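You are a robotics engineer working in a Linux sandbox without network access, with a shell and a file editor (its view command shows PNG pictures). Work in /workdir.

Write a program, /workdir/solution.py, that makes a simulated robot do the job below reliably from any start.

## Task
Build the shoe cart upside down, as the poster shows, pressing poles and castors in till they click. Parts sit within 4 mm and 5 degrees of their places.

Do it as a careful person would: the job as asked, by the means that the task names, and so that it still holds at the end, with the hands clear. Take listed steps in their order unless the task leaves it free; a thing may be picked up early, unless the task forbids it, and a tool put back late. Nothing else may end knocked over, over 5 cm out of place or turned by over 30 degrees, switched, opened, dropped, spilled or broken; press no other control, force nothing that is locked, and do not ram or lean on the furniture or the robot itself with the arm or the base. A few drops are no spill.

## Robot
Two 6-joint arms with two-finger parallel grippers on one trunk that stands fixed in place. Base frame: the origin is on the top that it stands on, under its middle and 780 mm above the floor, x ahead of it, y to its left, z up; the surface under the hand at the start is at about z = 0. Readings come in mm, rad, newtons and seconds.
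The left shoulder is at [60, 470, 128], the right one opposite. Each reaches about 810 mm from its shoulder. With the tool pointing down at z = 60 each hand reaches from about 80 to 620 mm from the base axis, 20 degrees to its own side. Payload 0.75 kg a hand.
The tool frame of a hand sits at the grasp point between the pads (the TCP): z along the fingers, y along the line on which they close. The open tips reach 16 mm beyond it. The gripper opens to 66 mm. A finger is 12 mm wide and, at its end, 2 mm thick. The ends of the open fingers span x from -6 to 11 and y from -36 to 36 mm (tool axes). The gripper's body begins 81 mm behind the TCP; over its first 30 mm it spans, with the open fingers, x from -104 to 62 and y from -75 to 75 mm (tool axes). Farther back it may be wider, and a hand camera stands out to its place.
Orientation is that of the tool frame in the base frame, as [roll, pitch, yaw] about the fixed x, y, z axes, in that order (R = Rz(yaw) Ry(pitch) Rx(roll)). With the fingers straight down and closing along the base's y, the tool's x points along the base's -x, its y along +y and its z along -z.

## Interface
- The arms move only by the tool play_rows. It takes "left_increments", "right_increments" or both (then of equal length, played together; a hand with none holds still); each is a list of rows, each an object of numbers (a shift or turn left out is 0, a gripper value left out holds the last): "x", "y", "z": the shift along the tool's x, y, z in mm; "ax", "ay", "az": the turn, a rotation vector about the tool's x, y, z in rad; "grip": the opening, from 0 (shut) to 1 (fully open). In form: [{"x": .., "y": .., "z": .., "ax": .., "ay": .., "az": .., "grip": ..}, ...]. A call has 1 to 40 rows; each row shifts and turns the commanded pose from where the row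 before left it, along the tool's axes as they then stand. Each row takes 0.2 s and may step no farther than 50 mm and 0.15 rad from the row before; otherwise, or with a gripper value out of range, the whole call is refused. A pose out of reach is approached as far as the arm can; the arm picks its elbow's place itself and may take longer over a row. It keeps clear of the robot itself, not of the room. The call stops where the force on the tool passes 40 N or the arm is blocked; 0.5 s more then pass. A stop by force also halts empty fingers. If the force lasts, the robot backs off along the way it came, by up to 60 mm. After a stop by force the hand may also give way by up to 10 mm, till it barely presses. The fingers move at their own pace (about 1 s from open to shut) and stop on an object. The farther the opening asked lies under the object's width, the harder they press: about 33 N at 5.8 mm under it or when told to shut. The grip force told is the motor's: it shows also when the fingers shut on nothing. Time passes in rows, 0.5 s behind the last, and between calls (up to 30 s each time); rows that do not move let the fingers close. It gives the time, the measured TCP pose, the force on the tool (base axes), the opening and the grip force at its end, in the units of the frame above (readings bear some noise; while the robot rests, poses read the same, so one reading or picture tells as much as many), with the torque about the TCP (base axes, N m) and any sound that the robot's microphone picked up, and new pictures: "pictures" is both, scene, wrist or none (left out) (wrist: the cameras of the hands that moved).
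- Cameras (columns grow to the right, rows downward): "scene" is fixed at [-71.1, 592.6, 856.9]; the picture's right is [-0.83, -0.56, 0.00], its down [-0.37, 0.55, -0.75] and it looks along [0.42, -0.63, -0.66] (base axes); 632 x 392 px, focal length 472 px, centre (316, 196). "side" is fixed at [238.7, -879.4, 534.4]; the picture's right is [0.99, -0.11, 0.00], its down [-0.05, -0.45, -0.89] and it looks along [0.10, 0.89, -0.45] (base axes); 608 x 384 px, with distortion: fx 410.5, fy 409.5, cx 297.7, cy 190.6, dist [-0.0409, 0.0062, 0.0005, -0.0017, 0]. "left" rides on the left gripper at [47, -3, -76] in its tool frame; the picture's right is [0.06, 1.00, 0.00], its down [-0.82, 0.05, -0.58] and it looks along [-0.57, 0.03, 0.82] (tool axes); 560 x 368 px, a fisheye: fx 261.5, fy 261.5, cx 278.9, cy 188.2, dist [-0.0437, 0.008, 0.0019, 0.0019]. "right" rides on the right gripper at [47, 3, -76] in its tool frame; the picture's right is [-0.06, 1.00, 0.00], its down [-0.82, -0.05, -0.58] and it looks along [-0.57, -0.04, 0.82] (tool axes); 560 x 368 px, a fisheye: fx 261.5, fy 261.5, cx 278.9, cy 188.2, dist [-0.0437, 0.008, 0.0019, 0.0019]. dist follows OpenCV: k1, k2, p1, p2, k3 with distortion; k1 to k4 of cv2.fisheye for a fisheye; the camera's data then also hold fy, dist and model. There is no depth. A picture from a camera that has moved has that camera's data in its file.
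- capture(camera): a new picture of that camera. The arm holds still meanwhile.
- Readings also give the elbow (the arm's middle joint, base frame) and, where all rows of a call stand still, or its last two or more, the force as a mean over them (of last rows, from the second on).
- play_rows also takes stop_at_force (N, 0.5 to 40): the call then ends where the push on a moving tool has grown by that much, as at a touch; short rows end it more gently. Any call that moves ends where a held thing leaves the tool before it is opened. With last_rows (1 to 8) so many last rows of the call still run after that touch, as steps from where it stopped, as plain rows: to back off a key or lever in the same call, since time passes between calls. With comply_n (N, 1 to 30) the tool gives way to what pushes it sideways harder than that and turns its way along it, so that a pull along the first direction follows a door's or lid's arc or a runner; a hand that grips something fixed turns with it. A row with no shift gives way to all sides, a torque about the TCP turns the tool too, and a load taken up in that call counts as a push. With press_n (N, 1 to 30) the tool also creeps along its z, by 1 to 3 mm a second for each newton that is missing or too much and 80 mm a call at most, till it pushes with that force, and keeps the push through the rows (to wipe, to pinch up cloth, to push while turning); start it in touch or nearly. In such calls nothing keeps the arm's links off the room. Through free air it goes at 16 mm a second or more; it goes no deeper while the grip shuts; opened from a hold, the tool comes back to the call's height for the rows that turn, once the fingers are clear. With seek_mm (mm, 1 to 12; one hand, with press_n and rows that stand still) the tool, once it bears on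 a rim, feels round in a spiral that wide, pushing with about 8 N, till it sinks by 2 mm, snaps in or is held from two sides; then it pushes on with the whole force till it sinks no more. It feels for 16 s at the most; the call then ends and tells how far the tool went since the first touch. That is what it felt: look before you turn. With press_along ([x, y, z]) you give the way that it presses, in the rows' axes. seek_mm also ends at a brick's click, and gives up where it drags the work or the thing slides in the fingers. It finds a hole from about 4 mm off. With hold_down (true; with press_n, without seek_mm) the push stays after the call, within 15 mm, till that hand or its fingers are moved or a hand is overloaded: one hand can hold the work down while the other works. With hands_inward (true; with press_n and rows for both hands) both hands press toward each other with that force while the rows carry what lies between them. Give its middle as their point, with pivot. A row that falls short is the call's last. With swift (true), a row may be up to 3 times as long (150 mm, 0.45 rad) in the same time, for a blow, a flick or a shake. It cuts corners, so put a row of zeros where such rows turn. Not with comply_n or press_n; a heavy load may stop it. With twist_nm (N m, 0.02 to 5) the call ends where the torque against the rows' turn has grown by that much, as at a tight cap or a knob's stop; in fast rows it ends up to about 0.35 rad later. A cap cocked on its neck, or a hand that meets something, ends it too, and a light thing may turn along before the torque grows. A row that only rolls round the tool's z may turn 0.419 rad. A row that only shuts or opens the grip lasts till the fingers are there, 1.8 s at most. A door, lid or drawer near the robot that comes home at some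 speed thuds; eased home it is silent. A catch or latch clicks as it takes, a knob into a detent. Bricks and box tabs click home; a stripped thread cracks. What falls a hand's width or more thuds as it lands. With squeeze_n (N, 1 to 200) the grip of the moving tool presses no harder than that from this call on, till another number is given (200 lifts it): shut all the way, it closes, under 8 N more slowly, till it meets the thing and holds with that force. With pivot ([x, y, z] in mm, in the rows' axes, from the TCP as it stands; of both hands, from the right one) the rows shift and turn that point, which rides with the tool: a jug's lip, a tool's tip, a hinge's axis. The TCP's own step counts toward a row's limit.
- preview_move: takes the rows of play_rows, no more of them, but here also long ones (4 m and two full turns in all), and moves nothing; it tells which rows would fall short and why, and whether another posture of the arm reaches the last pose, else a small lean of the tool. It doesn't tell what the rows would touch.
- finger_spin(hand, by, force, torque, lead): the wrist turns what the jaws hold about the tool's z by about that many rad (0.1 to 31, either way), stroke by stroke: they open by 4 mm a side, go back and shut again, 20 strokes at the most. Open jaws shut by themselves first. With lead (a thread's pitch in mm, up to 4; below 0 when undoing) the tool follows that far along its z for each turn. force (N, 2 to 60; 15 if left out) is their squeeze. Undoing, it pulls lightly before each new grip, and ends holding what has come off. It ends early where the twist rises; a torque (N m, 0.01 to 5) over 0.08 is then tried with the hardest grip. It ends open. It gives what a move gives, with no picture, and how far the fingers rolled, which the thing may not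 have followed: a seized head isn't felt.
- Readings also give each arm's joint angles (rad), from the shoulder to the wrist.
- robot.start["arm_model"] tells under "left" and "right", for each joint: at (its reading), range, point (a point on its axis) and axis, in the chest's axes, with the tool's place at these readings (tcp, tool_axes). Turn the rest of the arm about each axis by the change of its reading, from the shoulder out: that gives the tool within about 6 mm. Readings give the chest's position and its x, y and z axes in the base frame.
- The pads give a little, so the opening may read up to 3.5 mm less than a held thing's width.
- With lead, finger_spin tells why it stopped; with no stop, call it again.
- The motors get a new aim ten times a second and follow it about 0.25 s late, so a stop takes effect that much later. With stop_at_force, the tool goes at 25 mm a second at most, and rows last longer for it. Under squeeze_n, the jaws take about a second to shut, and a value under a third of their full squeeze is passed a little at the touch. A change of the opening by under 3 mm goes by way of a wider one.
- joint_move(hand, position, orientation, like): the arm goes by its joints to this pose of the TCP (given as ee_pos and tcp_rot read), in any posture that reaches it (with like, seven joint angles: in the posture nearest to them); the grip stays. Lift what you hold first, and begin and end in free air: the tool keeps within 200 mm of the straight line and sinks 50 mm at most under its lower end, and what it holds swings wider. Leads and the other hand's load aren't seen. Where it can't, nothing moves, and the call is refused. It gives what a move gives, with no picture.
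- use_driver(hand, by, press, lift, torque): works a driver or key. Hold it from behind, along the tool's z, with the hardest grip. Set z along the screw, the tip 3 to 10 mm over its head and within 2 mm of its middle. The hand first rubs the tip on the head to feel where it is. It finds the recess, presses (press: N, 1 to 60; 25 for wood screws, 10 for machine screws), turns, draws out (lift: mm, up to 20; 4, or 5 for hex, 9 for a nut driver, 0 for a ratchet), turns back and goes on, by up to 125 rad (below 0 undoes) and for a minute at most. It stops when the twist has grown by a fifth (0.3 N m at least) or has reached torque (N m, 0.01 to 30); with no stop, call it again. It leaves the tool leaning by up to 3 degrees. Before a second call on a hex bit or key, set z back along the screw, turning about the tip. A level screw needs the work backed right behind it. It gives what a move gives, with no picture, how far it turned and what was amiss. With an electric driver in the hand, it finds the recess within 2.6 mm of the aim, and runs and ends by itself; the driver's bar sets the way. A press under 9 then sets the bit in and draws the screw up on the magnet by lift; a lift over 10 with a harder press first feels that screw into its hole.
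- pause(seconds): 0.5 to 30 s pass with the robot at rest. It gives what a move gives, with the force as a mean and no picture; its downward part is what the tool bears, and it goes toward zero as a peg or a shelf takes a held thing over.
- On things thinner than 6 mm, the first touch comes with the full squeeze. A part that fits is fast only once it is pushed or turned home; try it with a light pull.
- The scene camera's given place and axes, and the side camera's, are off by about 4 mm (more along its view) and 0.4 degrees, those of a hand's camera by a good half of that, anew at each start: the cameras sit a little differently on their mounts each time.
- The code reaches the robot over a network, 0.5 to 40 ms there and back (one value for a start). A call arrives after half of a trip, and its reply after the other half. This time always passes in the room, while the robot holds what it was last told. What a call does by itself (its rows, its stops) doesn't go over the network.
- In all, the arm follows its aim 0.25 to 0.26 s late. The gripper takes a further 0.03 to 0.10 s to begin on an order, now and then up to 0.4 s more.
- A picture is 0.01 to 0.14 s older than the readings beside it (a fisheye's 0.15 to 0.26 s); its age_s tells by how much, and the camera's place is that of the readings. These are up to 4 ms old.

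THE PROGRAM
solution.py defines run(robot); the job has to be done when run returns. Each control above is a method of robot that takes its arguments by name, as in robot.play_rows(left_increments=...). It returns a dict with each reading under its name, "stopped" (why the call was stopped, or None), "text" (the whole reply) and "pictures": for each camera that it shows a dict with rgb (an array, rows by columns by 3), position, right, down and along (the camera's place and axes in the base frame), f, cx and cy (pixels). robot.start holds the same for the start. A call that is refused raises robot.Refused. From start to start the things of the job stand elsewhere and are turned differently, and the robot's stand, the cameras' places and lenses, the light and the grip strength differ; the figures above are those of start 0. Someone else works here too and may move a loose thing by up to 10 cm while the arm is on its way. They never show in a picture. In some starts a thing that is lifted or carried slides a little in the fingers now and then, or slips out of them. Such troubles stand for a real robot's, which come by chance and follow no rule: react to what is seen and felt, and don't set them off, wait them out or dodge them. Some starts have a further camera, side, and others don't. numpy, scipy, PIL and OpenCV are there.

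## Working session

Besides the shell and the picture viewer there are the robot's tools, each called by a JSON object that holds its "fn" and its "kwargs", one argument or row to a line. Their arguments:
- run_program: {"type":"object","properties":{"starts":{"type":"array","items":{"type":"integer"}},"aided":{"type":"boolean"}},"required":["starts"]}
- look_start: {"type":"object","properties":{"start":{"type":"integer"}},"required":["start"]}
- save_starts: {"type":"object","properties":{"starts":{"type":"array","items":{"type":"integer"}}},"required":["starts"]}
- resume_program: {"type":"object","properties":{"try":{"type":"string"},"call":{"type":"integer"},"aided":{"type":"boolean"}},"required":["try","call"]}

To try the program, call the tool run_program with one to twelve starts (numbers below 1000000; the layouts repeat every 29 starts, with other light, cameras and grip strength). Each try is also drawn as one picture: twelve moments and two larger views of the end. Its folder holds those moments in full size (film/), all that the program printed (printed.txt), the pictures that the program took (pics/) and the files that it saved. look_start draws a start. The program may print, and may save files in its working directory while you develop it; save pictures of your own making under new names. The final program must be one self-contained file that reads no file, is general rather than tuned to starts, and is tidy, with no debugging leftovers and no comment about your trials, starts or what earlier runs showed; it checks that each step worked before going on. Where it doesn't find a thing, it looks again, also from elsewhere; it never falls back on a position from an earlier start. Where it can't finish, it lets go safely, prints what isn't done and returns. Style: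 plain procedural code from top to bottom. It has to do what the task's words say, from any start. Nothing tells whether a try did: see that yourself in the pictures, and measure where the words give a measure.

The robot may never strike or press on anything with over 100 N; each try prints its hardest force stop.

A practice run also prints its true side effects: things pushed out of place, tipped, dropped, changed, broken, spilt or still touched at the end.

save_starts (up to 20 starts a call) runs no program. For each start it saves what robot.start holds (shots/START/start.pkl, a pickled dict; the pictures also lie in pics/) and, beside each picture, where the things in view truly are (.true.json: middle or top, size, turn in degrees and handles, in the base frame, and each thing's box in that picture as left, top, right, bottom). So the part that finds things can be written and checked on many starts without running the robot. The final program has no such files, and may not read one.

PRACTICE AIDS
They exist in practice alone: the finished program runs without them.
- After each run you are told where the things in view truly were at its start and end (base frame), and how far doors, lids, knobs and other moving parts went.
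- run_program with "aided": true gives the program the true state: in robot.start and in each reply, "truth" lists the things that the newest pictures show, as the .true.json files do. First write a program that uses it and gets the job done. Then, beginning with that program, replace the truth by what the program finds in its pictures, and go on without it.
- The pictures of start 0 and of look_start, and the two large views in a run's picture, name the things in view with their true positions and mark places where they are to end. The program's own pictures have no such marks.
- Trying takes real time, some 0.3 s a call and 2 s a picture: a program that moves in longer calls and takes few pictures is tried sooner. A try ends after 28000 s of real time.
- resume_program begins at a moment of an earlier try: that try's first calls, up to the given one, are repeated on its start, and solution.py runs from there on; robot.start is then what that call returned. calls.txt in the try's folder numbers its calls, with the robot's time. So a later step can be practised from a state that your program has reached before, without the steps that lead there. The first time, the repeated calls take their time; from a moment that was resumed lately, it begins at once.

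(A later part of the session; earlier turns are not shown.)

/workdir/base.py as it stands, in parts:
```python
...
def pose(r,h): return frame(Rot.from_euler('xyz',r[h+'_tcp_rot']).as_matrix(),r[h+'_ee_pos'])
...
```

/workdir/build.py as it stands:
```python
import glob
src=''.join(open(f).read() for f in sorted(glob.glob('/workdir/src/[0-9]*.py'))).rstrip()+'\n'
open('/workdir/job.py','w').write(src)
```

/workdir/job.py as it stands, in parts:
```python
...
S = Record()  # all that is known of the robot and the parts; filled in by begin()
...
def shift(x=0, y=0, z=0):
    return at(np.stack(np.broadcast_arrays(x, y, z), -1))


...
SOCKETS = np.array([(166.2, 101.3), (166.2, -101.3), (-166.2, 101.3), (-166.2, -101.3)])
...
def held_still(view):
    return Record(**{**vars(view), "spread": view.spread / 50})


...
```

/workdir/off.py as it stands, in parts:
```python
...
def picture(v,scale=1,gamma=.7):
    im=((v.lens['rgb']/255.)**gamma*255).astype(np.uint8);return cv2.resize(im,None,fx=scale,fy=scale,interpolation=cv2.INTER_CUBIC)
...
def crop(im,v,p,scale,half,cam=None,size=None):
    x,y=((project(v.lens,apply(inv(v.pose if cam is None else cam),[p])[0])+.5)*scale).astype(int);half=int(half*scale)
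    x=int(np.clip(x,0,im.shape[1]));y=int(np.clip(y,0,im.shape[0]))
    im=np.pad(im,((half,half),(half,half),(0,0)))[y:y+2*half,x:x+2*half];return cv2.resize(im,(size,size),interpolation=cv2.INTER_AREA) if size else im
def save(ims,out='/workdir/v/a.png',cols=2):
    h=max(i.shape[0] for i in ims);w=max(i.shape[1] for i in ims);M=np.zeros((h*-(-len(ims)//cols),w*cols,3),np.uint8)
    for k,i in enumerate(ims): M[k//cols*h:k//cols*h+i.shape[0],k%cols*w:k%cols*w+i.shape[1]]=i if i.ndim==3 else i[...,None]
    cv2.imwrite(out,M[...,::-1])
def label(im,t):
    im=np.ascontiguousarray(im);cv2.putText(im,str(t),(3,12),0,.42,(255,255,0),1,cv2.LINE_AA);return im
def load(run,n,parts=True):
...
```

View /workdir/v/a.png

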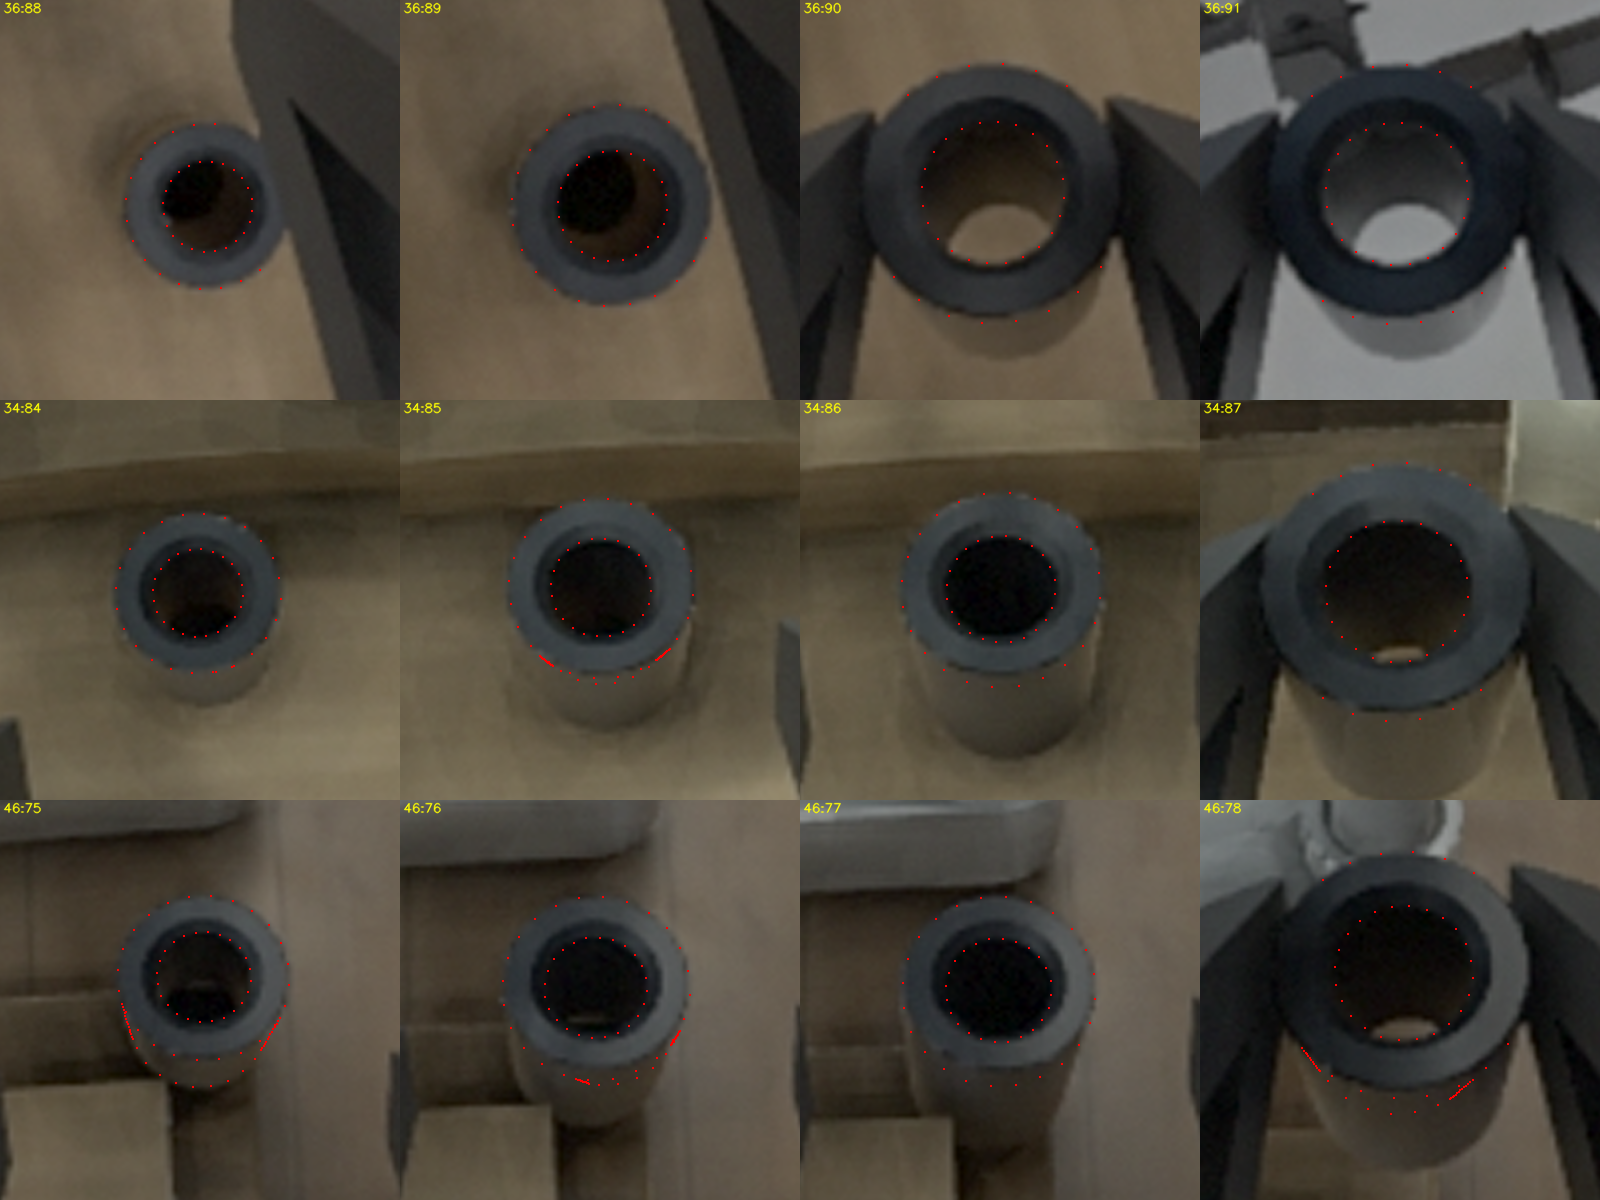

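```bash
cd /workdir; cat > t87.py <<'E'
from off import *
import sys
ims=[]
for a in sys.argv[1:]:
    s,n,c=a.split(':')[:3];view=held_still(load('032_start'+s,int(n)))
    P=S.white.pose@shift(*SOCKETS[int(c)],336)
    im=picture(view,8,.55)
    ims.append(label(crop(im,view,P[:3,3],8,34,size=400),a))
save(ims,cols=4)
E
python t87.py 30:134:0:inv 30:135:0:inv 30:141:1:up 30:142:1:up 34:154:0:inv 34:155:0:inv 34:184:2:inv 34:185:2:inv 34:196:3:up 34:197:3:up 46:125:0:inv 46:126:0:inv 46:140:1:up 46:141:1:up 46:222:2:inv 46:223:2:inv
```

```text
(no output)
```

View /workdir/v/a.png

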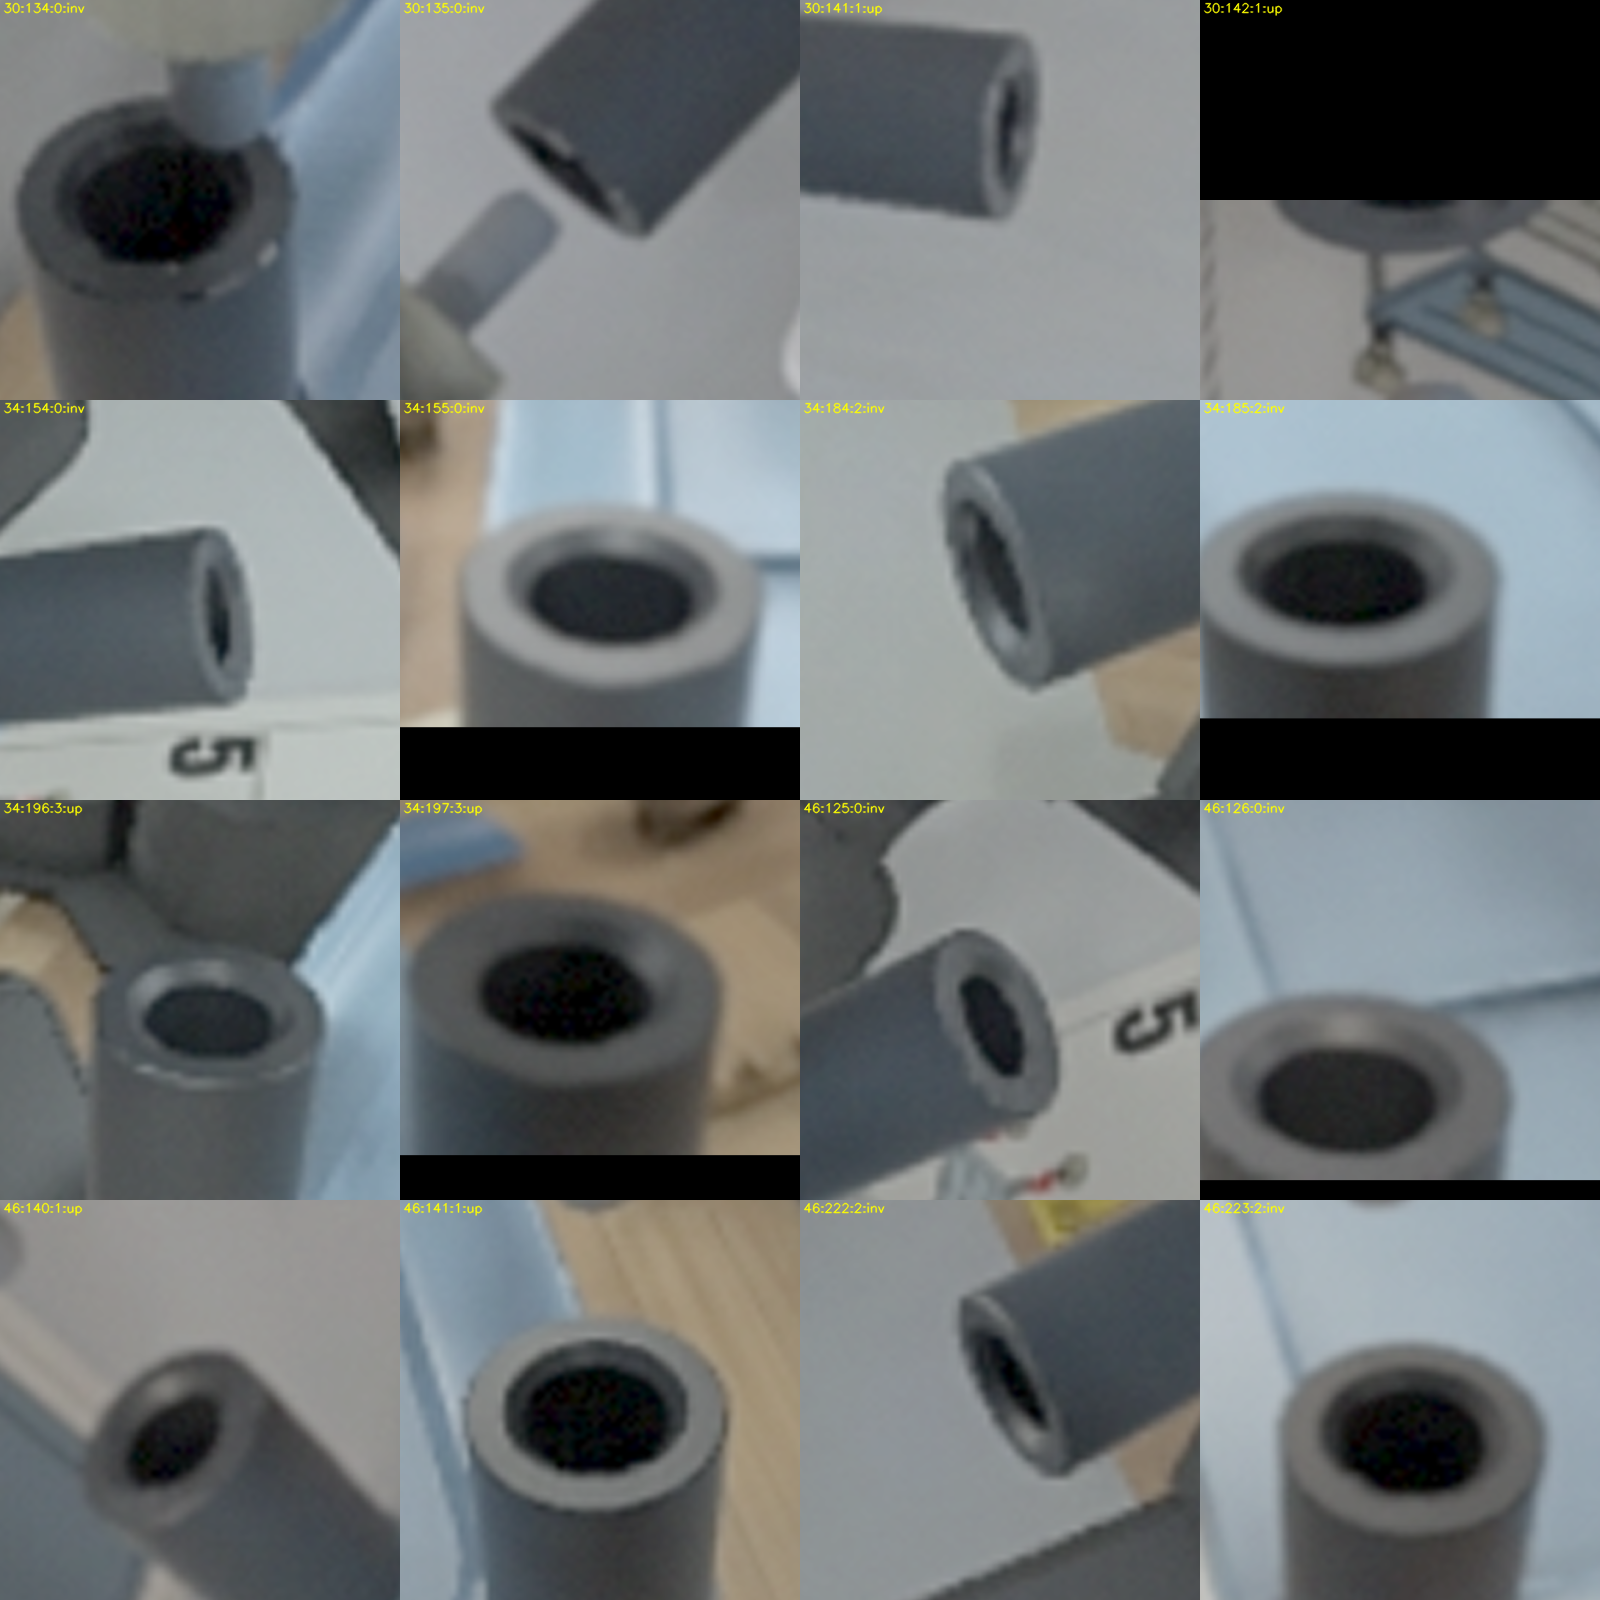

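```bash
cd /workdir; ls; wc -l src/*; cat solution.py; cat hooks.py
```

```text
__pycache__
base.py
build.py
cal0.pkl
cal6.pkl
castors.pkl
close.pkl
core.py
data.py
dev.py
dry
dry.py
dryall.sh
e.py
e1.py
e2.py
e3.py
e4.py
e5.py
ed.py
exp.py
hooks.py
job.py
layouts.pkl
layouts2.pkl
mont.py
mot.py
o5.txt
o6.txt
obs.pkl
off.py
pics
rep.py
runs
see.py
shots
sim.py
solution.py
src
src_bak1
src_bak2
src_bak3
start0
survey.pkl
t1.py
t10.py
t11.py
t12.py
t13.py
t14.py
t15.py
t15b.py
t16.py
t17.py
t18.py
t19.py
t2.py
t20.py
t21.py
t22.py
t23.py
t24.py
t25.py
t26.py
t27.py
t28.py
t29.py
t3.py
t30.py
t31.py
t32.py
t33.py
t34.py
t35.py
t4.py
t40.py
t41.py
t42.py
t43.py
t5.py
t50.py
t51.py
t52.py
t53.py
t54.py
t55.py
t56.py
t57.py
t58.py
t6.py
t60.py
t61.py
t62.py
t63.py
t64.py
t65.py
t7.py
t70.py
t71.py
t72.py
t73.py
t74.py
t75.py
t76.py
t77.py
t8.py
t80.py
t81.py
t82.py
t83.py
t84.py
t85.py
t86.py
t87.py
t9.py
tab.py
v
vis.py
   108 src/10_geometry.py
   159 src/20_shapes.py
   106 src/30_arm.py
   161 src/40_paths.py
   141 src/50_motion.py
   317 src/60_vision.py
   223 src/70_find.py
   110 src/75_calibrate.py
   112 src/78_survey.py
   175 src/80_grips.py
   199 src/82_pick.py
   210 src/84_fit.py
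   216 src/86_shelf.py
   143 src/95_job.py
  2380 total
import sys;sys.path.insert(0,'/workdir')
from hooks import *
def run(robot):
    start(5400);traces();castor_logs();guarded(lambda:job.run(robot))
"""dev only: wraps job.py's functions with logging, keeps views, checkpoints"""
import os;os.environ['OMP_NUM_THREADS']='1'
import sys,faulthandler,pickle,time,traceback,functools
sys.path.insert(0,'/workdir')
import build,job
from job import *
np.set_printoptions(suppress=True,linewidth=200,precision=2)
H=Record(calls=0,t0=time.time(),views=0,truth={},depth=0)
def log(*a): print('[%d %ds]'%(H.calls,time.time()-H.t0)+' '*H.depth,*[np.round(x,1) if isinstance(x,np.ndarray) else round(x,2) if isinstance(x,float) else x for x in a])
def wrap(name,after=None,before=None):
    f=getattr(job,name)
    @functools.wraps(f)
    def g(*a,**k):
        if before: before(*a,**k)
        r=f(*a,**k)
        if after: after(r,*a,**k)
        return r
    setattr(job,name,g)
def on_call(r,control,**k):
    H.calls+=1
    for t in r.get('truth') or []: H.truth[(t['name'],tuple(t['centre']))]=t
    H.last_truth=r.get('truth') or getattr(H,'last_truth',None)
    if 'heard' in r['text']: log('HEARD',[l for l in r['text'].split('\n') if 'heard' in l])
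    if r.get('stopped'): log('STOPPED',r['stopped'])
SHAPE_NAMES={}
def slim(v):
    return dict(camera=v.camera,lens=v.lens,pose=v.pose,q=dict(S.q),gaps={h:opening(h) for h in OTHER},errors=dict(S.errors),mount=dict(S.mount),white=dict(S.white_tint),
                parts=[(p.kind,p.on,place_of(p)) for p in S.parts],truth=getattr(H,'last_truth',None),call=H.calls)
def on_view(v,*a,**k):
    v.n=H.views=H.views+1;os.makedirs('views',exist_ok=True);pickle.dump(slim(v),open('views/%03d.pkl'%v.n,'wb'))
def checkpoint(name=None):
    d={k:v for k,v in vars(S).items() if k not in('robot',)};d['reply']={k:v for k,v in S.reply.items() if k not in('pictures',)}
    name='state_%d.pkl'%H.calls;pickle.dump((d,H.calls,H.views),open(name,'wb'));log('CHECKPOINT',name)
def restore(robot,path):
    d,H.calls,H.views=pickle.load(open('/workdir/runs/'+path,'rb'));vars(S).update(d);S.robot=robot;S.reply={**S.reply,**robot.start}
def start(limit=900):
    faulthandler.dump_traceback_later(limit,exit=True,file=open('watchdog.txt','w'));sys.stdout=open('out.txt','w',buffering=1)
    wrap('call',on_call);wrap('make_view',on_view)
def truths(name): return [t for t in H.truth.values() if t['name']==name]
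def guarded(f):
    try: f()
    except Exception: traceback.print_exc(file=sys.stdout);print('FAILED',file=sys.stderr)
    log('end')
def nm(p): return p.kind+'@'+str(middle_of(p).round())
def err(A,B): return untwist(inv(A)@B)*[1,1,1,57.3,57.3,57.3]
def trace(name,desc=None,res=None):
    f=getattr(job,name)
    @functools.wraps(f)
    def g(*a,**k):
        if desc: log('>',name,*desc(*a,**k))
        H.depth+=1
        try: r=f(*a,**k)
        except Trouble as e: H.depth-=1;log('!',name,e);raise
        H.depth-=1
        if res: log('<',name,*res(r,*a,**k))
        return r
    setattr(job,name,g)
def gd(g): return 'w%d %s z%s'%(g.width,(g.pose@shift(x=3))[:3,3].round(),g.pose[:3,2].round(1))
def truth_of(kind,pose):
    """the true thing nearest to a pose, from the newest pictures"""
    name={'pole':'cart pole','sleeve':'castor sleeve','castor':'castor','blue shelf':'blue cart shelf','white shelf':'white cart shelf'}[kind]
    m=(pose@(shift(11.7,0,22) if kind=='castor' else shift(z=MIDDLE[kind])))[:3,3];T=[t for t in getattr(H,'last_truth',None) or [] if t['name']==name]
    if not T: return ()
    t=min(T,key=lambda t:norm(m-t['centre']));return ('| true',t['centre'],'y%d t%d'%(t['yaw'],t['tilt']),'mine',m)
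def traces(full=True):
    last={}
    wrap('search',lambda r,*a,**k:last.update(search=r));wrap('fit',lambda r,*a,**k:last.update(prev=last.get('fit'),fit=r))
    wrap('offset_between',lambda r,*a,**k:last.update(ob=r));wrap('judged',lambda r,*a,**k:last.update(judged=r))
    trace('pick',lambda p,h,g,aim:(nm(p),'tilt %d'%(tilt_of(p.pose)/DEG),h,gd(g),'cost',float(g.cost),'wider',float(aim.width-g.width)),lambda r,p,h,g,aim:('gap',opening(h)))
    trace('hand_over',lambda p,c:(p.kind,p.on,float(c.min())))
    trace('insert',lambda p,c:(p.kind,p.on,c,gd(present_grip(p))),lambda r,p,c:('white',S.white.pose[:3,3],float(heading(S.white.pose)/DEG),*truth_of('white shelf',S.white.pose)))
    trace('put_down',lambda p:(p.kind,),lambda r,p:(middle_of(p),p.pose[2,:3]))
    for n in ('find_shelves','calibrate','uncover_white','fit_blue_shelf','lower_shelf','set_shelf_down'): trace(n,lambda:(),lambda r:('white',S.white.pose[:3,3],float(heading(S.white.pose)/DEG),'blue',place_of(S.blue)[:3,3],*truth_of('blue shelf',place_of(S.blue))))
    trace('move_by_rim',lambda t,a:(float(a/DEG),),lambda r,*a:());trace('take_shelf',lambda g,gap:(gap,),lambda r,*a:('gap',opening('left'),*truth_of('blue shelf',place_of(S.blue))));trace('find_again',lambda s:(s.kind,),lambda r,s:(s.pose[:3,3],))
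    trace('plan_turning',None,lambda r:(r[0].pose[:3,3],np.array(r[1])[:,:3,3].round().tolist()))
    trace('fit_next',lambda k:(k,open_corners(k)),lambda r,*a:(checkpoint() if full else '',))
    trace('survey',lambda *a:a,lambda r,*a:('v%d'%H.views,[nm(p) for p in S.parts]))
    wrap('press',before=lambda p,s,*a:last.update(pressing=(p,s),steps=[]))
    wrap('drive',lambda r,*a:last.get('pressing') and last['steps'].append('%.1f/%.0f'%(height_over(*last['pressing'][::-1]),S.reply[{'left':'left','right':'right'}.get(last['pressing'][0].on,'left')+'_wrist_force'][2])))
    trace('press',None,lambda r,p,s,*a:(last.pop('pressing') and 'height',float(r),(inv(s)@place_of(p))[:2,3],'F',np.array(S.reply[p.on+'_wrist_force']),' '.join(last['steps'])))
    trace('poise',None,lambda r,p,s:('off',(inv(s)@place_of(p))[:3,3]-[0,0,ENTRY[p.kind]],'tilt',(inv(s)@place_of(p))[:2,2]*57.3))
    if not full: return
    trace('look_in_hand',None,lambda r,p:('v%d'%H.views,float(last['search'].scores[0]),err(p.grip.pose,inv(p.pose)),'gap',opening(p.on)))
    trace('sight',None,lambda r,p,c,*w:('v%d'%H.views,'off',(inv(r)@place_of(p))[:3,3]-[0,0,ENTRY[p.kind]],'tilt',(inv(r)@place_of(p))[:2,2]*57.3,'local',err(seat_of(p.kind,c),r)[:3],'doubt',float(last['ob'][1]),'sc',last['prev'].scores.round(2).tolist(),*truth_of(p.kind,place_of(p))))
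    trace('shelf_in_cart',None,lambda r,v:('v%d'%H.views,err(shift(z=268)@rz(np.pi),r),last['search'].scores.round(2).tolist(),*truth_of('blue shelf',S.white.pose@r)))
    trace('is_seen',None,lambda r,p,v:('v%d'%H.views,r,float(last['judged'].merit),*truth_of(p.kind,place_of(p))))
    trace('grasp',None,lambda r,h,p,g:(h,opening(h),*truth_of(p.kind,place_of(p))))
    trace('inspect',lambda p:(p.kind,(p.pose@DRUMS[p.kind][1])[:3,3]),lambda r,p:('v%d'%H.views,None) if not r else ('v%d'%H.views,r.places[0][:3,3],float(r.merit),float(r.lead)))
    f=job.approach
    def approach(hand,grip,locate):
        def loc():
            P=locate();log('locate v%d'%H.views,float(last['search'].scores[0]),float(last['fit'].scores[0]),err(tool(hand),P@grip.pose));last['goal']=P@grip.pose;return P
        r=f(hand,grip,loc);log('arrived',err(last['goal'],tool(hand)));return r
    job.approach=approach
def few_attempts(n):
    f=job.persist;job.persist=lambda attempts,*a:f(min(attempts,n),*a)
def castor_logs():
    import resource
    pt=job.push_toward
    def push(hand,T,way,force):
        pt(hand,T,way,force);p=S.held[hand]
        if p.kind=='castor':
            P=place_of(p);log('   step push %.0f'%norm(force),'gap',opening(hand),'F',np.array(S.reply[hand+'_wrist_force']),*truth_of('castor',P),*truth_of('sleeve',P@shift(z=-19))[:3])
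    job.push_toward=push
    pr=job.press;n={}
    def press(p,s,way):
        c=S.clicks;h=pr(p,s,way)
        if p.kind=='castor' and S.clicks==c and h<4:
            k=tuple(open_corners('castor'));n[k]=n.get(k,0)+1;log('NOCLICK',n[k])
            if n[k]>=3 and opening(p.on)>30: S.clicks+=1;log('FAKED CLICK')
        return h
    job.press=press
    wrap('shut',lambda r,h:log('shut',h,opening(h)))
    wrap('let_go',lambda r,*a:log('rss',resource.getrusage(0).ru_maxrss//1000))
```

```bash
cd /workdir; cat src/10_geometry.py src/20_shapes.py src/30_arm.py
```

```text
"""Builds the shoe cart upside down: four poles into the white shelf, the blue shelf onto the
poles, then a sleeve and a castor at each corner.

Everything is located by fitting shape models to the edges in the pictures. The same fits
calibrate the arms, and guide each part onto its seat while the free hand's camera watches.
Lengths are in mm, angles in rad, and poses are 4x4 matrices (or stacks of them).
"""
from functools import lru_cache
from itertools import permutations, product
from types import SimpleNamespace as Record

import cv2
import numpy as np
from numpy.linalg import inv, norm
from scipy.optimize import least_squares
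from scipy.spatial import ConvexHull
from scipy.spatial.transform import Rotation

DEG = np.pi / 180
S = Record()  # all that is known of the robot and the parts; filled in by begin()


class Trouble(Exception):
    """A step did not work out."""


# ---------------------------------------------------------------- geometry

def unit(v):
    return v / np.maximum(norm(v, axis=-1, keepdims=True), 1e-12)


def grid(*axes):
    """All combinations of the given values, one to a row."""
    return np.stack(np.meshgrid(*axes, indexing="ij"), -1).reshape(-1, len(axes)).astype(float)


def steps(first, last, step):
    return np.arange(first, last + step / 2, step)


def frame(rotation, position):
    T = np.zeros(np.broadcast_shapes(np.shape(rotation)[:-2], np.shape(position)[:-1]) + (4, 4))
    T[..., :3, :3], T[..., :3, 3], T[..., 3, 3] = rotation, position, 1
    return T


def at(position):
    return frame(np.eye(3), position)


def shift(x=0, y=0, z=0):
    return at(np.stack(np.broadcast_arrays(x, y, z), -1))


def turn(axis, angle):
    i, j = (axis + 1) % 3, (axis + 2) % 3
    T = np.zeros(np.shape(angle) + (4, 4))
    T[..., axis, axis] = T[..., 3, 3] = 1
    T[..., i, i] = T[..., j, j] = np.cos(angle)
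    T[..., j, i], T[..., i, j] = np.sin(angle), -np.sin(angle)
    return T


def rx(angle):
    return turn(0, angle)


def ry(angle):
    return turn(1, angle)


def rz(angle):
    return turn(2, angle)


def twist(x):
    """The pose for a shift and a rotation vector."""
    x = np.array(x, float)
    return frame(Rotation.from_rotvec(x[..., 3:]).as_matrix(), x[..., :3])


def untwist(T):
    return np.concatenate([T[..., :3, 3], Rotation.from_matrix(T[..., :3, :3]).as_rotvec()], -1)


def apply(T, points):
    return np.asarray(points, float) @ np.swapaxes(T[..., :3, :3], -1, -2) + T[..., None, :3, 3]


def heading(T):
    return np.arctan2(T[1, 0], T[0, 0])


def raised(T, height):
    return shift(z=height) @ T


def backed(T, length):
    return T @ shift(z=-length)


def between(A, B, share):
    """Poses on the straight way from A to B."""
    x = untwist(inv(A) @ B)
    return A @ twist(np.multiply.outer(share, x))


# ---------------------------------------------------------------- shapes

def block(x, y, z, corner=0):
    """A box over the given ranges, its upright edges rounded: its middle, half sizes, radius."""
    low, high = np.array([x, y, z], float).T
    return at((low + high) / 2), (high - low) / 2 - [corner, corner, 0], corner


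def rod(radius, z, x=0, y=0):
    return block((x - radius, x + radius), (y - radius, y + radius), z, radius)


def moved(T, one):
    return (T @ one[0],) + one[1:]


def ring(radius, z, x=0, y=0, angles=steps(0, 345, 15) * DEG):
    return np.c_[x + radius * np.cos(angles), y + radius * np.sin(angles), np.full(len(angles), z)]


def hull(*points, creased=True):
    """A convex solid: its face planes, and its edges as two ends and two face normals each."""
    points = np.vstack(points)
    convex = ConvexHull(points)
    face, k = np.nonzero(convex.neighbors > np.arange(len(convex.neighbors))[:, None])
    normals = convex.equations[:, :3]
    edges = np.stack([points[convex.simplices[face, (k + 1) % 3]],
                      points[convex.simplices[face, (k + 2) % 3]],
                      normals[face], normals[convex.neighbors[face, k]]], 1)
    bend = (edges[:, 2] * edges[:, 3]).sum(1)
    middle = points.mean(0)
    return Record(points=points, planes=np.unique(convex.equations.round(5), axis=0),
                  edges=edges[bend < .9999], crease=creased & (bend[bend < .9999] < .6),
                  middle=middle, radius=norm(points - middle, axis=1).max())


def block_hull(one, creased=True):
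    T, half, corner = one
    rims = [ring(corner, z, x, y) for x, y, z in grid(*zip(-half, half))]
    return hull(apply(T, np.unique(np.vstack(rims), axis=0)), creased=creased)


def block_balls(one):
    """Balls (x, y, z, radius) that fill a block."""
    T, half, corner = one
    half = half + [corner, corner, 0]
    radius = half.min()
    counts = np.ceil(2 * (half - radius) / max(1.4 * radius, 9)).astype(int) + 1
    centres = grid(*[np.linspace(-a, a, n) for a, n in zip(half - radius, counts)])
    return np.c_[apply(T, centres), np.full(len(centres), radius)]


def loop(points, normal):
    """A closed line drawn on a face."""
    return np.stack([points, np.roll(points, -1, 0), np.broadcast_to(normal, points.shape)], 1)


def shape(blocks, solids=None, lines=(), step=3, colour=None):
    """Blocks and balls serve to keep clear of a thing, the rest to recognise it."""
    solids = [block_hull(b) for b in blocks] if solids is None else solids
    for one, other in permutations(solids, 2):
        outside = (one.edges[:, :2].mean(1) @ other.planes[:, :3].T + other.planes[:, 3]).max(1) > -.1
        one.edges, one.crease = one.edges[outside], one.crease[outside]
    return Record(blocks=blocks, balls=np.vstack([block_balls(b) for b in blocks]), solids=solids,
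                  lines=np.vstack([np.zeros((0, 3, 3)), *lines]), step=step, colour=colour)


def shelf_shape(bore, colour, grooves=()):
    slab = block_hull(block((-180, 180), (-115, 115), (0, 24.2), 13), False)
    bosses = [rod(13.4, (24.2, SHELF_TOP), x, y) for x, y in SOCKETS]
    solids = [slab] + [block_hull(b) for b in bosses]
    for solid in solids:  # a top must not hide the lines that lie just below it
        solid.planes[solid.planes[:, 2] > .9, 3] += 4 if solid is slab else 1.5
    lines = [loop(ring(bore, 33, x, y)[::-1], (0, 0, 1)) for x, y in SOCKETS]
    lines += [loop(grid((-148, 148), (y - half, y + half), [DECK])[[0, 1, 3, 2]], (0, 0, 1))
              for y, half in grooves]
    return shape([block((-180, 180), (-115, 115), (0, DECK), 13)] + bosses, solids, lines, 5, colour)


def pole_shape():
    tube, tip = rod(8, (0, 260)), rod(5.5, (260, 308))
    point = hull(ring(5.5, 260), ring(5.5, 302), ring(3.5, 308))
    return shape([tube, tip], [block_hull(tube), point], step=4, colour=GREY)


def sleeve_shape():
    bores = [loop(ring(6, 0), (0, 0, -1)), loop(ring(6, 34), (0, 0, 1))]
    return shape([rod(11, (0, 34))], lines=bores, step=2.5, colour=BLACK)


def castor_shape():
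    wheels, stem = moved(AXLE, rod(20, (-17.1, 17.1))), rod(3.9, (0, 15))
    arcs = [apply(AXLE, ring(22.4, z, angles=np.linspace(82, 276, 19) * DEG)) for z in (-16.8, 16.8)]
    hood, neck = hull(*arcs, creased=False), hull(ring(10.2, 15), ring(7.8, 38.4))
    lip = [(arcs[0][0], arcs[1][0], (.14, 0, .99))]
    return shape([moved(AXLE, rod(21.5, (-17.5, 17.5))), rod(10.2, (15, 36)), stem],
                 [block_hull(wheels), hood, neck, block_hull(stem)], [lip], 2.5, CREAM)


def rack_shape():
    """The board with the poles' cradles and the castors' bar, about the middle of the poles."""
    board, bar = block((-175, 167), (-80, 190), (-28, -20)), block((-165, 165), (145, 173), (-20, 0))
    cradles = [block((x - 6, x + 6), (-74, 74), (-20, -3)) for x in (-112, 67)]
    return shape([board, bar] + cradles, [block_hull(board), block_hull(bar)], step=6, colour=WOOD)


@lru_cache(None)
def finger_shape(gap):
    """Both fingers in the tool frame, at an opening of so many whole mm."""
    pieces = [((-3, 9.5), (0, 4), (9, 17)), ((-6, 12.5), (0, 8), (-2, 9)),
              ((-10, 16), (0, 13), (-18, -2)), ((-15, 21), (0, 21), (-38, -18)),
              ((-19, 26), (4, 30), (-81, -38))]
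    blade = np.array([(8.4, 0, 17), (-1.5, 0, 17), (8.4, 1.5, 17), (-1.5, 1.5, 17), (21, 6, -38),
                      (21, 21, -38), (-19, 6.5, -57), (-19, 22, -57), (10, 6, -60)])
    knuckle = np.vstack([ring(12, y, 14, -48)[:, [0, 2, 1]] for y in (7.5, 30)])
    root = grid((-19, 23), (7, 28), (-57, -75))
    blocks = [block(x, sorted(side * (np.array(y) + gap / 2)), z)
              for side in (1, -1) for x, y, z in pieces]
    solids = [hull((points + [0, gap / 2, 0]) * [1, side, 1], creased=False)
              for points in (blade, knuckle, root) for side in (1, -1)]
    return shape(blocks, solids)


# A part's frame has z up as the part is fitted, and its origin at the part's lower end.
SOCKETS = np.array([(166.2, 101.3), (166.2, -101.3), (-166.2, 101.3), (-166.2, -101.3)])
DECK, SHELF_TOP = 20.5, 34
AXLE = shift(11.7, 0, 46.2) @ rx(90 * DEG)  # the frame of a castor's wheels, z along the axle
# Colours: brightness, redness and greenness against the white shelf (as logarithms), and their spread.
WHITE = (-.1, .02, 0), (.4, .13, .05)
BLUE = (-.2, -.35, .02), (.45, .17, .06)
GREY = (-.5, .01, 0), (.28, .12, .04)
BLACK = (-1.65, .01, -.015), (.6, .18, .06)
CREAM = (-.3, .18, .047), (.45, .11, .03)
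WOOD = (-.68, .49, .03), (.6, .2, .06)
DARKEST = -1.9
SHAPES = {"white shelf": shelf_shape(8.3, WHITE), "blue shelf": shelf_shape(6.4, BLUE),
          "pole": pole_shape(), "sleeve": sleeve_shape(), "castor": castor_shape(),
          "rack": rack_shape()}
GROOVED = shelf_shape(6.4, BLUE, ((-99.7, .6), (-40, 1), (40, 1)))  # the blue shelf from near by
# The cylinder by which a small part is first recognised, and where it is in the part.
DRUMS = {"sleeve": (shape([rod(11, (-17, 17))], step=2.5, colour=BLACK), shift(z=17)),
         "castor": (shape([rod(21.4, (-17, 17))], step=3.5, colour=CREAM), AXLE)}

PALM = shape([block((-25, 25), (-76, 76), (-117, -81)), block((28, 64), (-12, 12), (-102, -76)),
              block((-42, 20), (-22, 22), (-152, -117)), block((-122, -40), (-22, 22), (-152, -98)),
              rod(42, (-240, -150))])
FOREARM = shape([rod(34, (0, 270)), rod(45, (-40, 110))])
UPPER_ARM = shape([rod(48, (190, 330))])
ARM_BASE = shape([rod(105, (-128, -105)), rod(70, (-105, 45))])
MAST = shape([rod(55, (0, 105)), moved(shift(10, 0, 85) @ ry(-19 * DEG), rod(25, (0, 700)))])

# The room, about the wall's foot abreast of the white shelf: the wall, the lamp over the table,
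# the corner in which the tall things stand, and the low clutter on either side.
TABLE = block((-300, 900), (-1200, 1200), (-100, 0))
FURNITURE = [block((0, 200), (-1200, 1200), (0, 1200)), block((-180, 0), (-205, 595), (600, 1200)),
             block((-178, 0), (405, 1200), (0, 280))]
SIDE_CLUTTER = [block((-590, 0), (-1200, -425), (0, 50)), block((-590, 0), (455, 1200), (0, 50))]


# ---------------------------------------------------------------- the arms' kinematics

OTHER = {"left": "right", "right": "left"}
SENSE = {"left": -1, "right": 1}
SHOULDER = {"left": shift(60, 470, 128), "right": shift(60, -470, 128)}
UPPER_LENGTH, FOREARM_LENGTH, HAND_LENGTH, ELBOW_OFFSET = 305.94, 300, 199.7, .1974
# The ranges used keep the elbow bent, and the wrist on one side of its singularity.
LOW = np.array([-1.6, -1.5, .48, -2.95, .3, -2.95])
HIGH = np.array([2.4, 1.15, 2.8, 2.95, 2.12, 2.95])
REST = np.array([-.1, -.55, 1.75, 0, 1.75, 0])
BACKLASH = np.array([.25, .14, .13, .22, .15, .5]) * DEG
STIFFNESS = np.array([100, 200, 400, 72, 125, 30])  # N m / rad

# An arm's errors: six joint offsets, the sag of shoulder and elbow, the tool's shift and tilt,
# and the base's shift and tilt.
ERROR_SPREAD = np.array([.02, .008, .008, .04, .04, .04, .01, .01,
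                         1.5, 1.5, 3, .003, .003, 4, 4, 3, .003, .003])


def links(hand, q):
    """The frames of the upper arm, the forearm and the tool, for joints as they are read."""
    q, sense = np.moveaxis(q, -1, 0), SENSE[hand]
    upper = SHOULDER[hand] @ rz(sense * q[0]) @ ry(q[1] + ELBOW_OFFSET)
    fore = upper @ shift(z=UPPER_LENGTH) @ ry(q[2] - ELBOW_OFFSET)
    wrist = fore @ shift(z=FOREARM_LENGTH) @ rz(sense * q[3]) @ ry(q[4]) @ rz(sense * q[5])
    return upper, fore, wrist @ shift(z=HAND_LENGTH)


def read_pose(hand, q):
    return links(hand, q)[2]


def leverage(q):
    """How strongly the arm's weight turns each joint."""
    q = np.moveaxis(q, -1, 0)
    sin, cos = np.sin(q[1] + q[2]), np.cos(q[1] + q[2])
    elbow = sin + .27 * (sin * np.cos(q[4]) + cos * np.sin(q[4]) * np.cos(q[3]))
    return np.stack([0 * sin, elbow + 1.2 * np.sin(q[1] + ELBOW_OFFSET), elbow,
                     sin * np.sin(q[3]) * np.sin(q[4]),
                     sin * np.cos(q[3]) * np.cos(q[4]) + cos * np.sin(q[4]), 0 * sin], -1)


def joint_errors(q, errors):
    return errors[:6] + leverage(q) * [0, .5 * errors[6], .4 * errors[7], .004, -.007, 0]


def end_errors(hand, errors):
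    """How the arm's base and its tool lie off their places."""
    base = SHOULDER[hand] @ twist(np.r_[errors[13:], 0]) @ inv(SHOULDER[hand])
    return base, twist(np.r_[errors[8:13], 0])


def true_pose(hand, q, errors=None):
    errors = S.errors[hand] if errors is None else errors
    base, tip = end_errors(hand, errors)
    return base @ read_pose(hand, q + joint_errors(q, errors)) @ tip


def tool(hand):
    return true_pose(hand, S.q[hand])


def posture(hand, T):
    """The joint readings at which the tool truly is at T, and whether the arm can take them."""
    base, tip = end_errors(hand, S.errors[hand])
    T, sense = inv(base @ SHOULDER[hand]) @ T @ inv(tip), SENSE[hand]
    x, y, z = np.moveaxis(backed(T, HAND_LENGTH)[..., :3, 3], -1, 0)
    a, b, c = UPPER_LENGTH, FOREARM_LENGTH, np.sqrt(x * x + y * y + z * z)
    yaw, lean = np.arctan2(y, x), np.arctan2(np.hypot(x, y), z)
    upper = lean - np.arccos(np.clip((a * a + c * c - b * b) / (2 * a * c), -1, 1))
    fore = lean + np.arccos(np.clip((b * b + c * c - a * a) / (2 * b * c), -1, 1))
    W = ry(-fore) @ rz(-yaw) @ T
    q = np.stack([sense * yaw, upper - ELBOW_OFFSET, fore - upper + ELBOW_OFFSET,
                  sense * np.arctan2(W[..., 1, 2], W[..., 0, 2]),
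                  np.arccos(np.clip(W[..., 2, 2], -1, 1)),
                  sense * np.arctan2(W[..., 2, 1], -W[..., 2, 0])], -1)
    q = q - joint_errors(q, S.errors[hand])
    return q, ((q > LOW) & (q < HIGH)).all(-1)


def strain(q):
    """A cost that grows as a posture nears the ends of the joints' ranges."""
    room = np.minimum(q - LOW, HIGH - q) / [.2, .2, .6, .3, .3, .3]
    return (np.clip(1 - room, 0, 1) ** 2).sum(-1)


def jacobian(hand, q, pose=np.eye(4)):
    """For each joint's turn, the motion of a point that has that pose in the tool's frame."""
    poses = read_pose(hand, q + np.vstack([np.zeros(6), 1e-4 * np.eye(6)])) @ pose
    return (poses[1:, :3, 3] - poses[0, :3, 3]) * 1e4


def bend_under(hand, q, force):
    """How far the joints give to a force on the tool."""
    return jacobian(hand, q) @ force / STIFFNESS / 1000


def lead(hand, q, way):
    """How far the command has to lie beyond the joints for weight and for friction."""
    lever = leverage(q)
    weight = lever * [0, -14.5, 0, 6, -4.8, 0] + [0, 0, -6.5, 0, 0, 0]
    friction = [3.2, 8, 5.7, 3.2, 4, 4.5] + np.abs(lever) * [0, 7, 2.5, 3, 0, 0]
    load = WEIGHT[S.held[hand].kind] if S.held[hand] else 0
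    return (weight + way * friction) / 1000 + way * BACKLASH + bend_under(hand, q, [0, 0, load])
```

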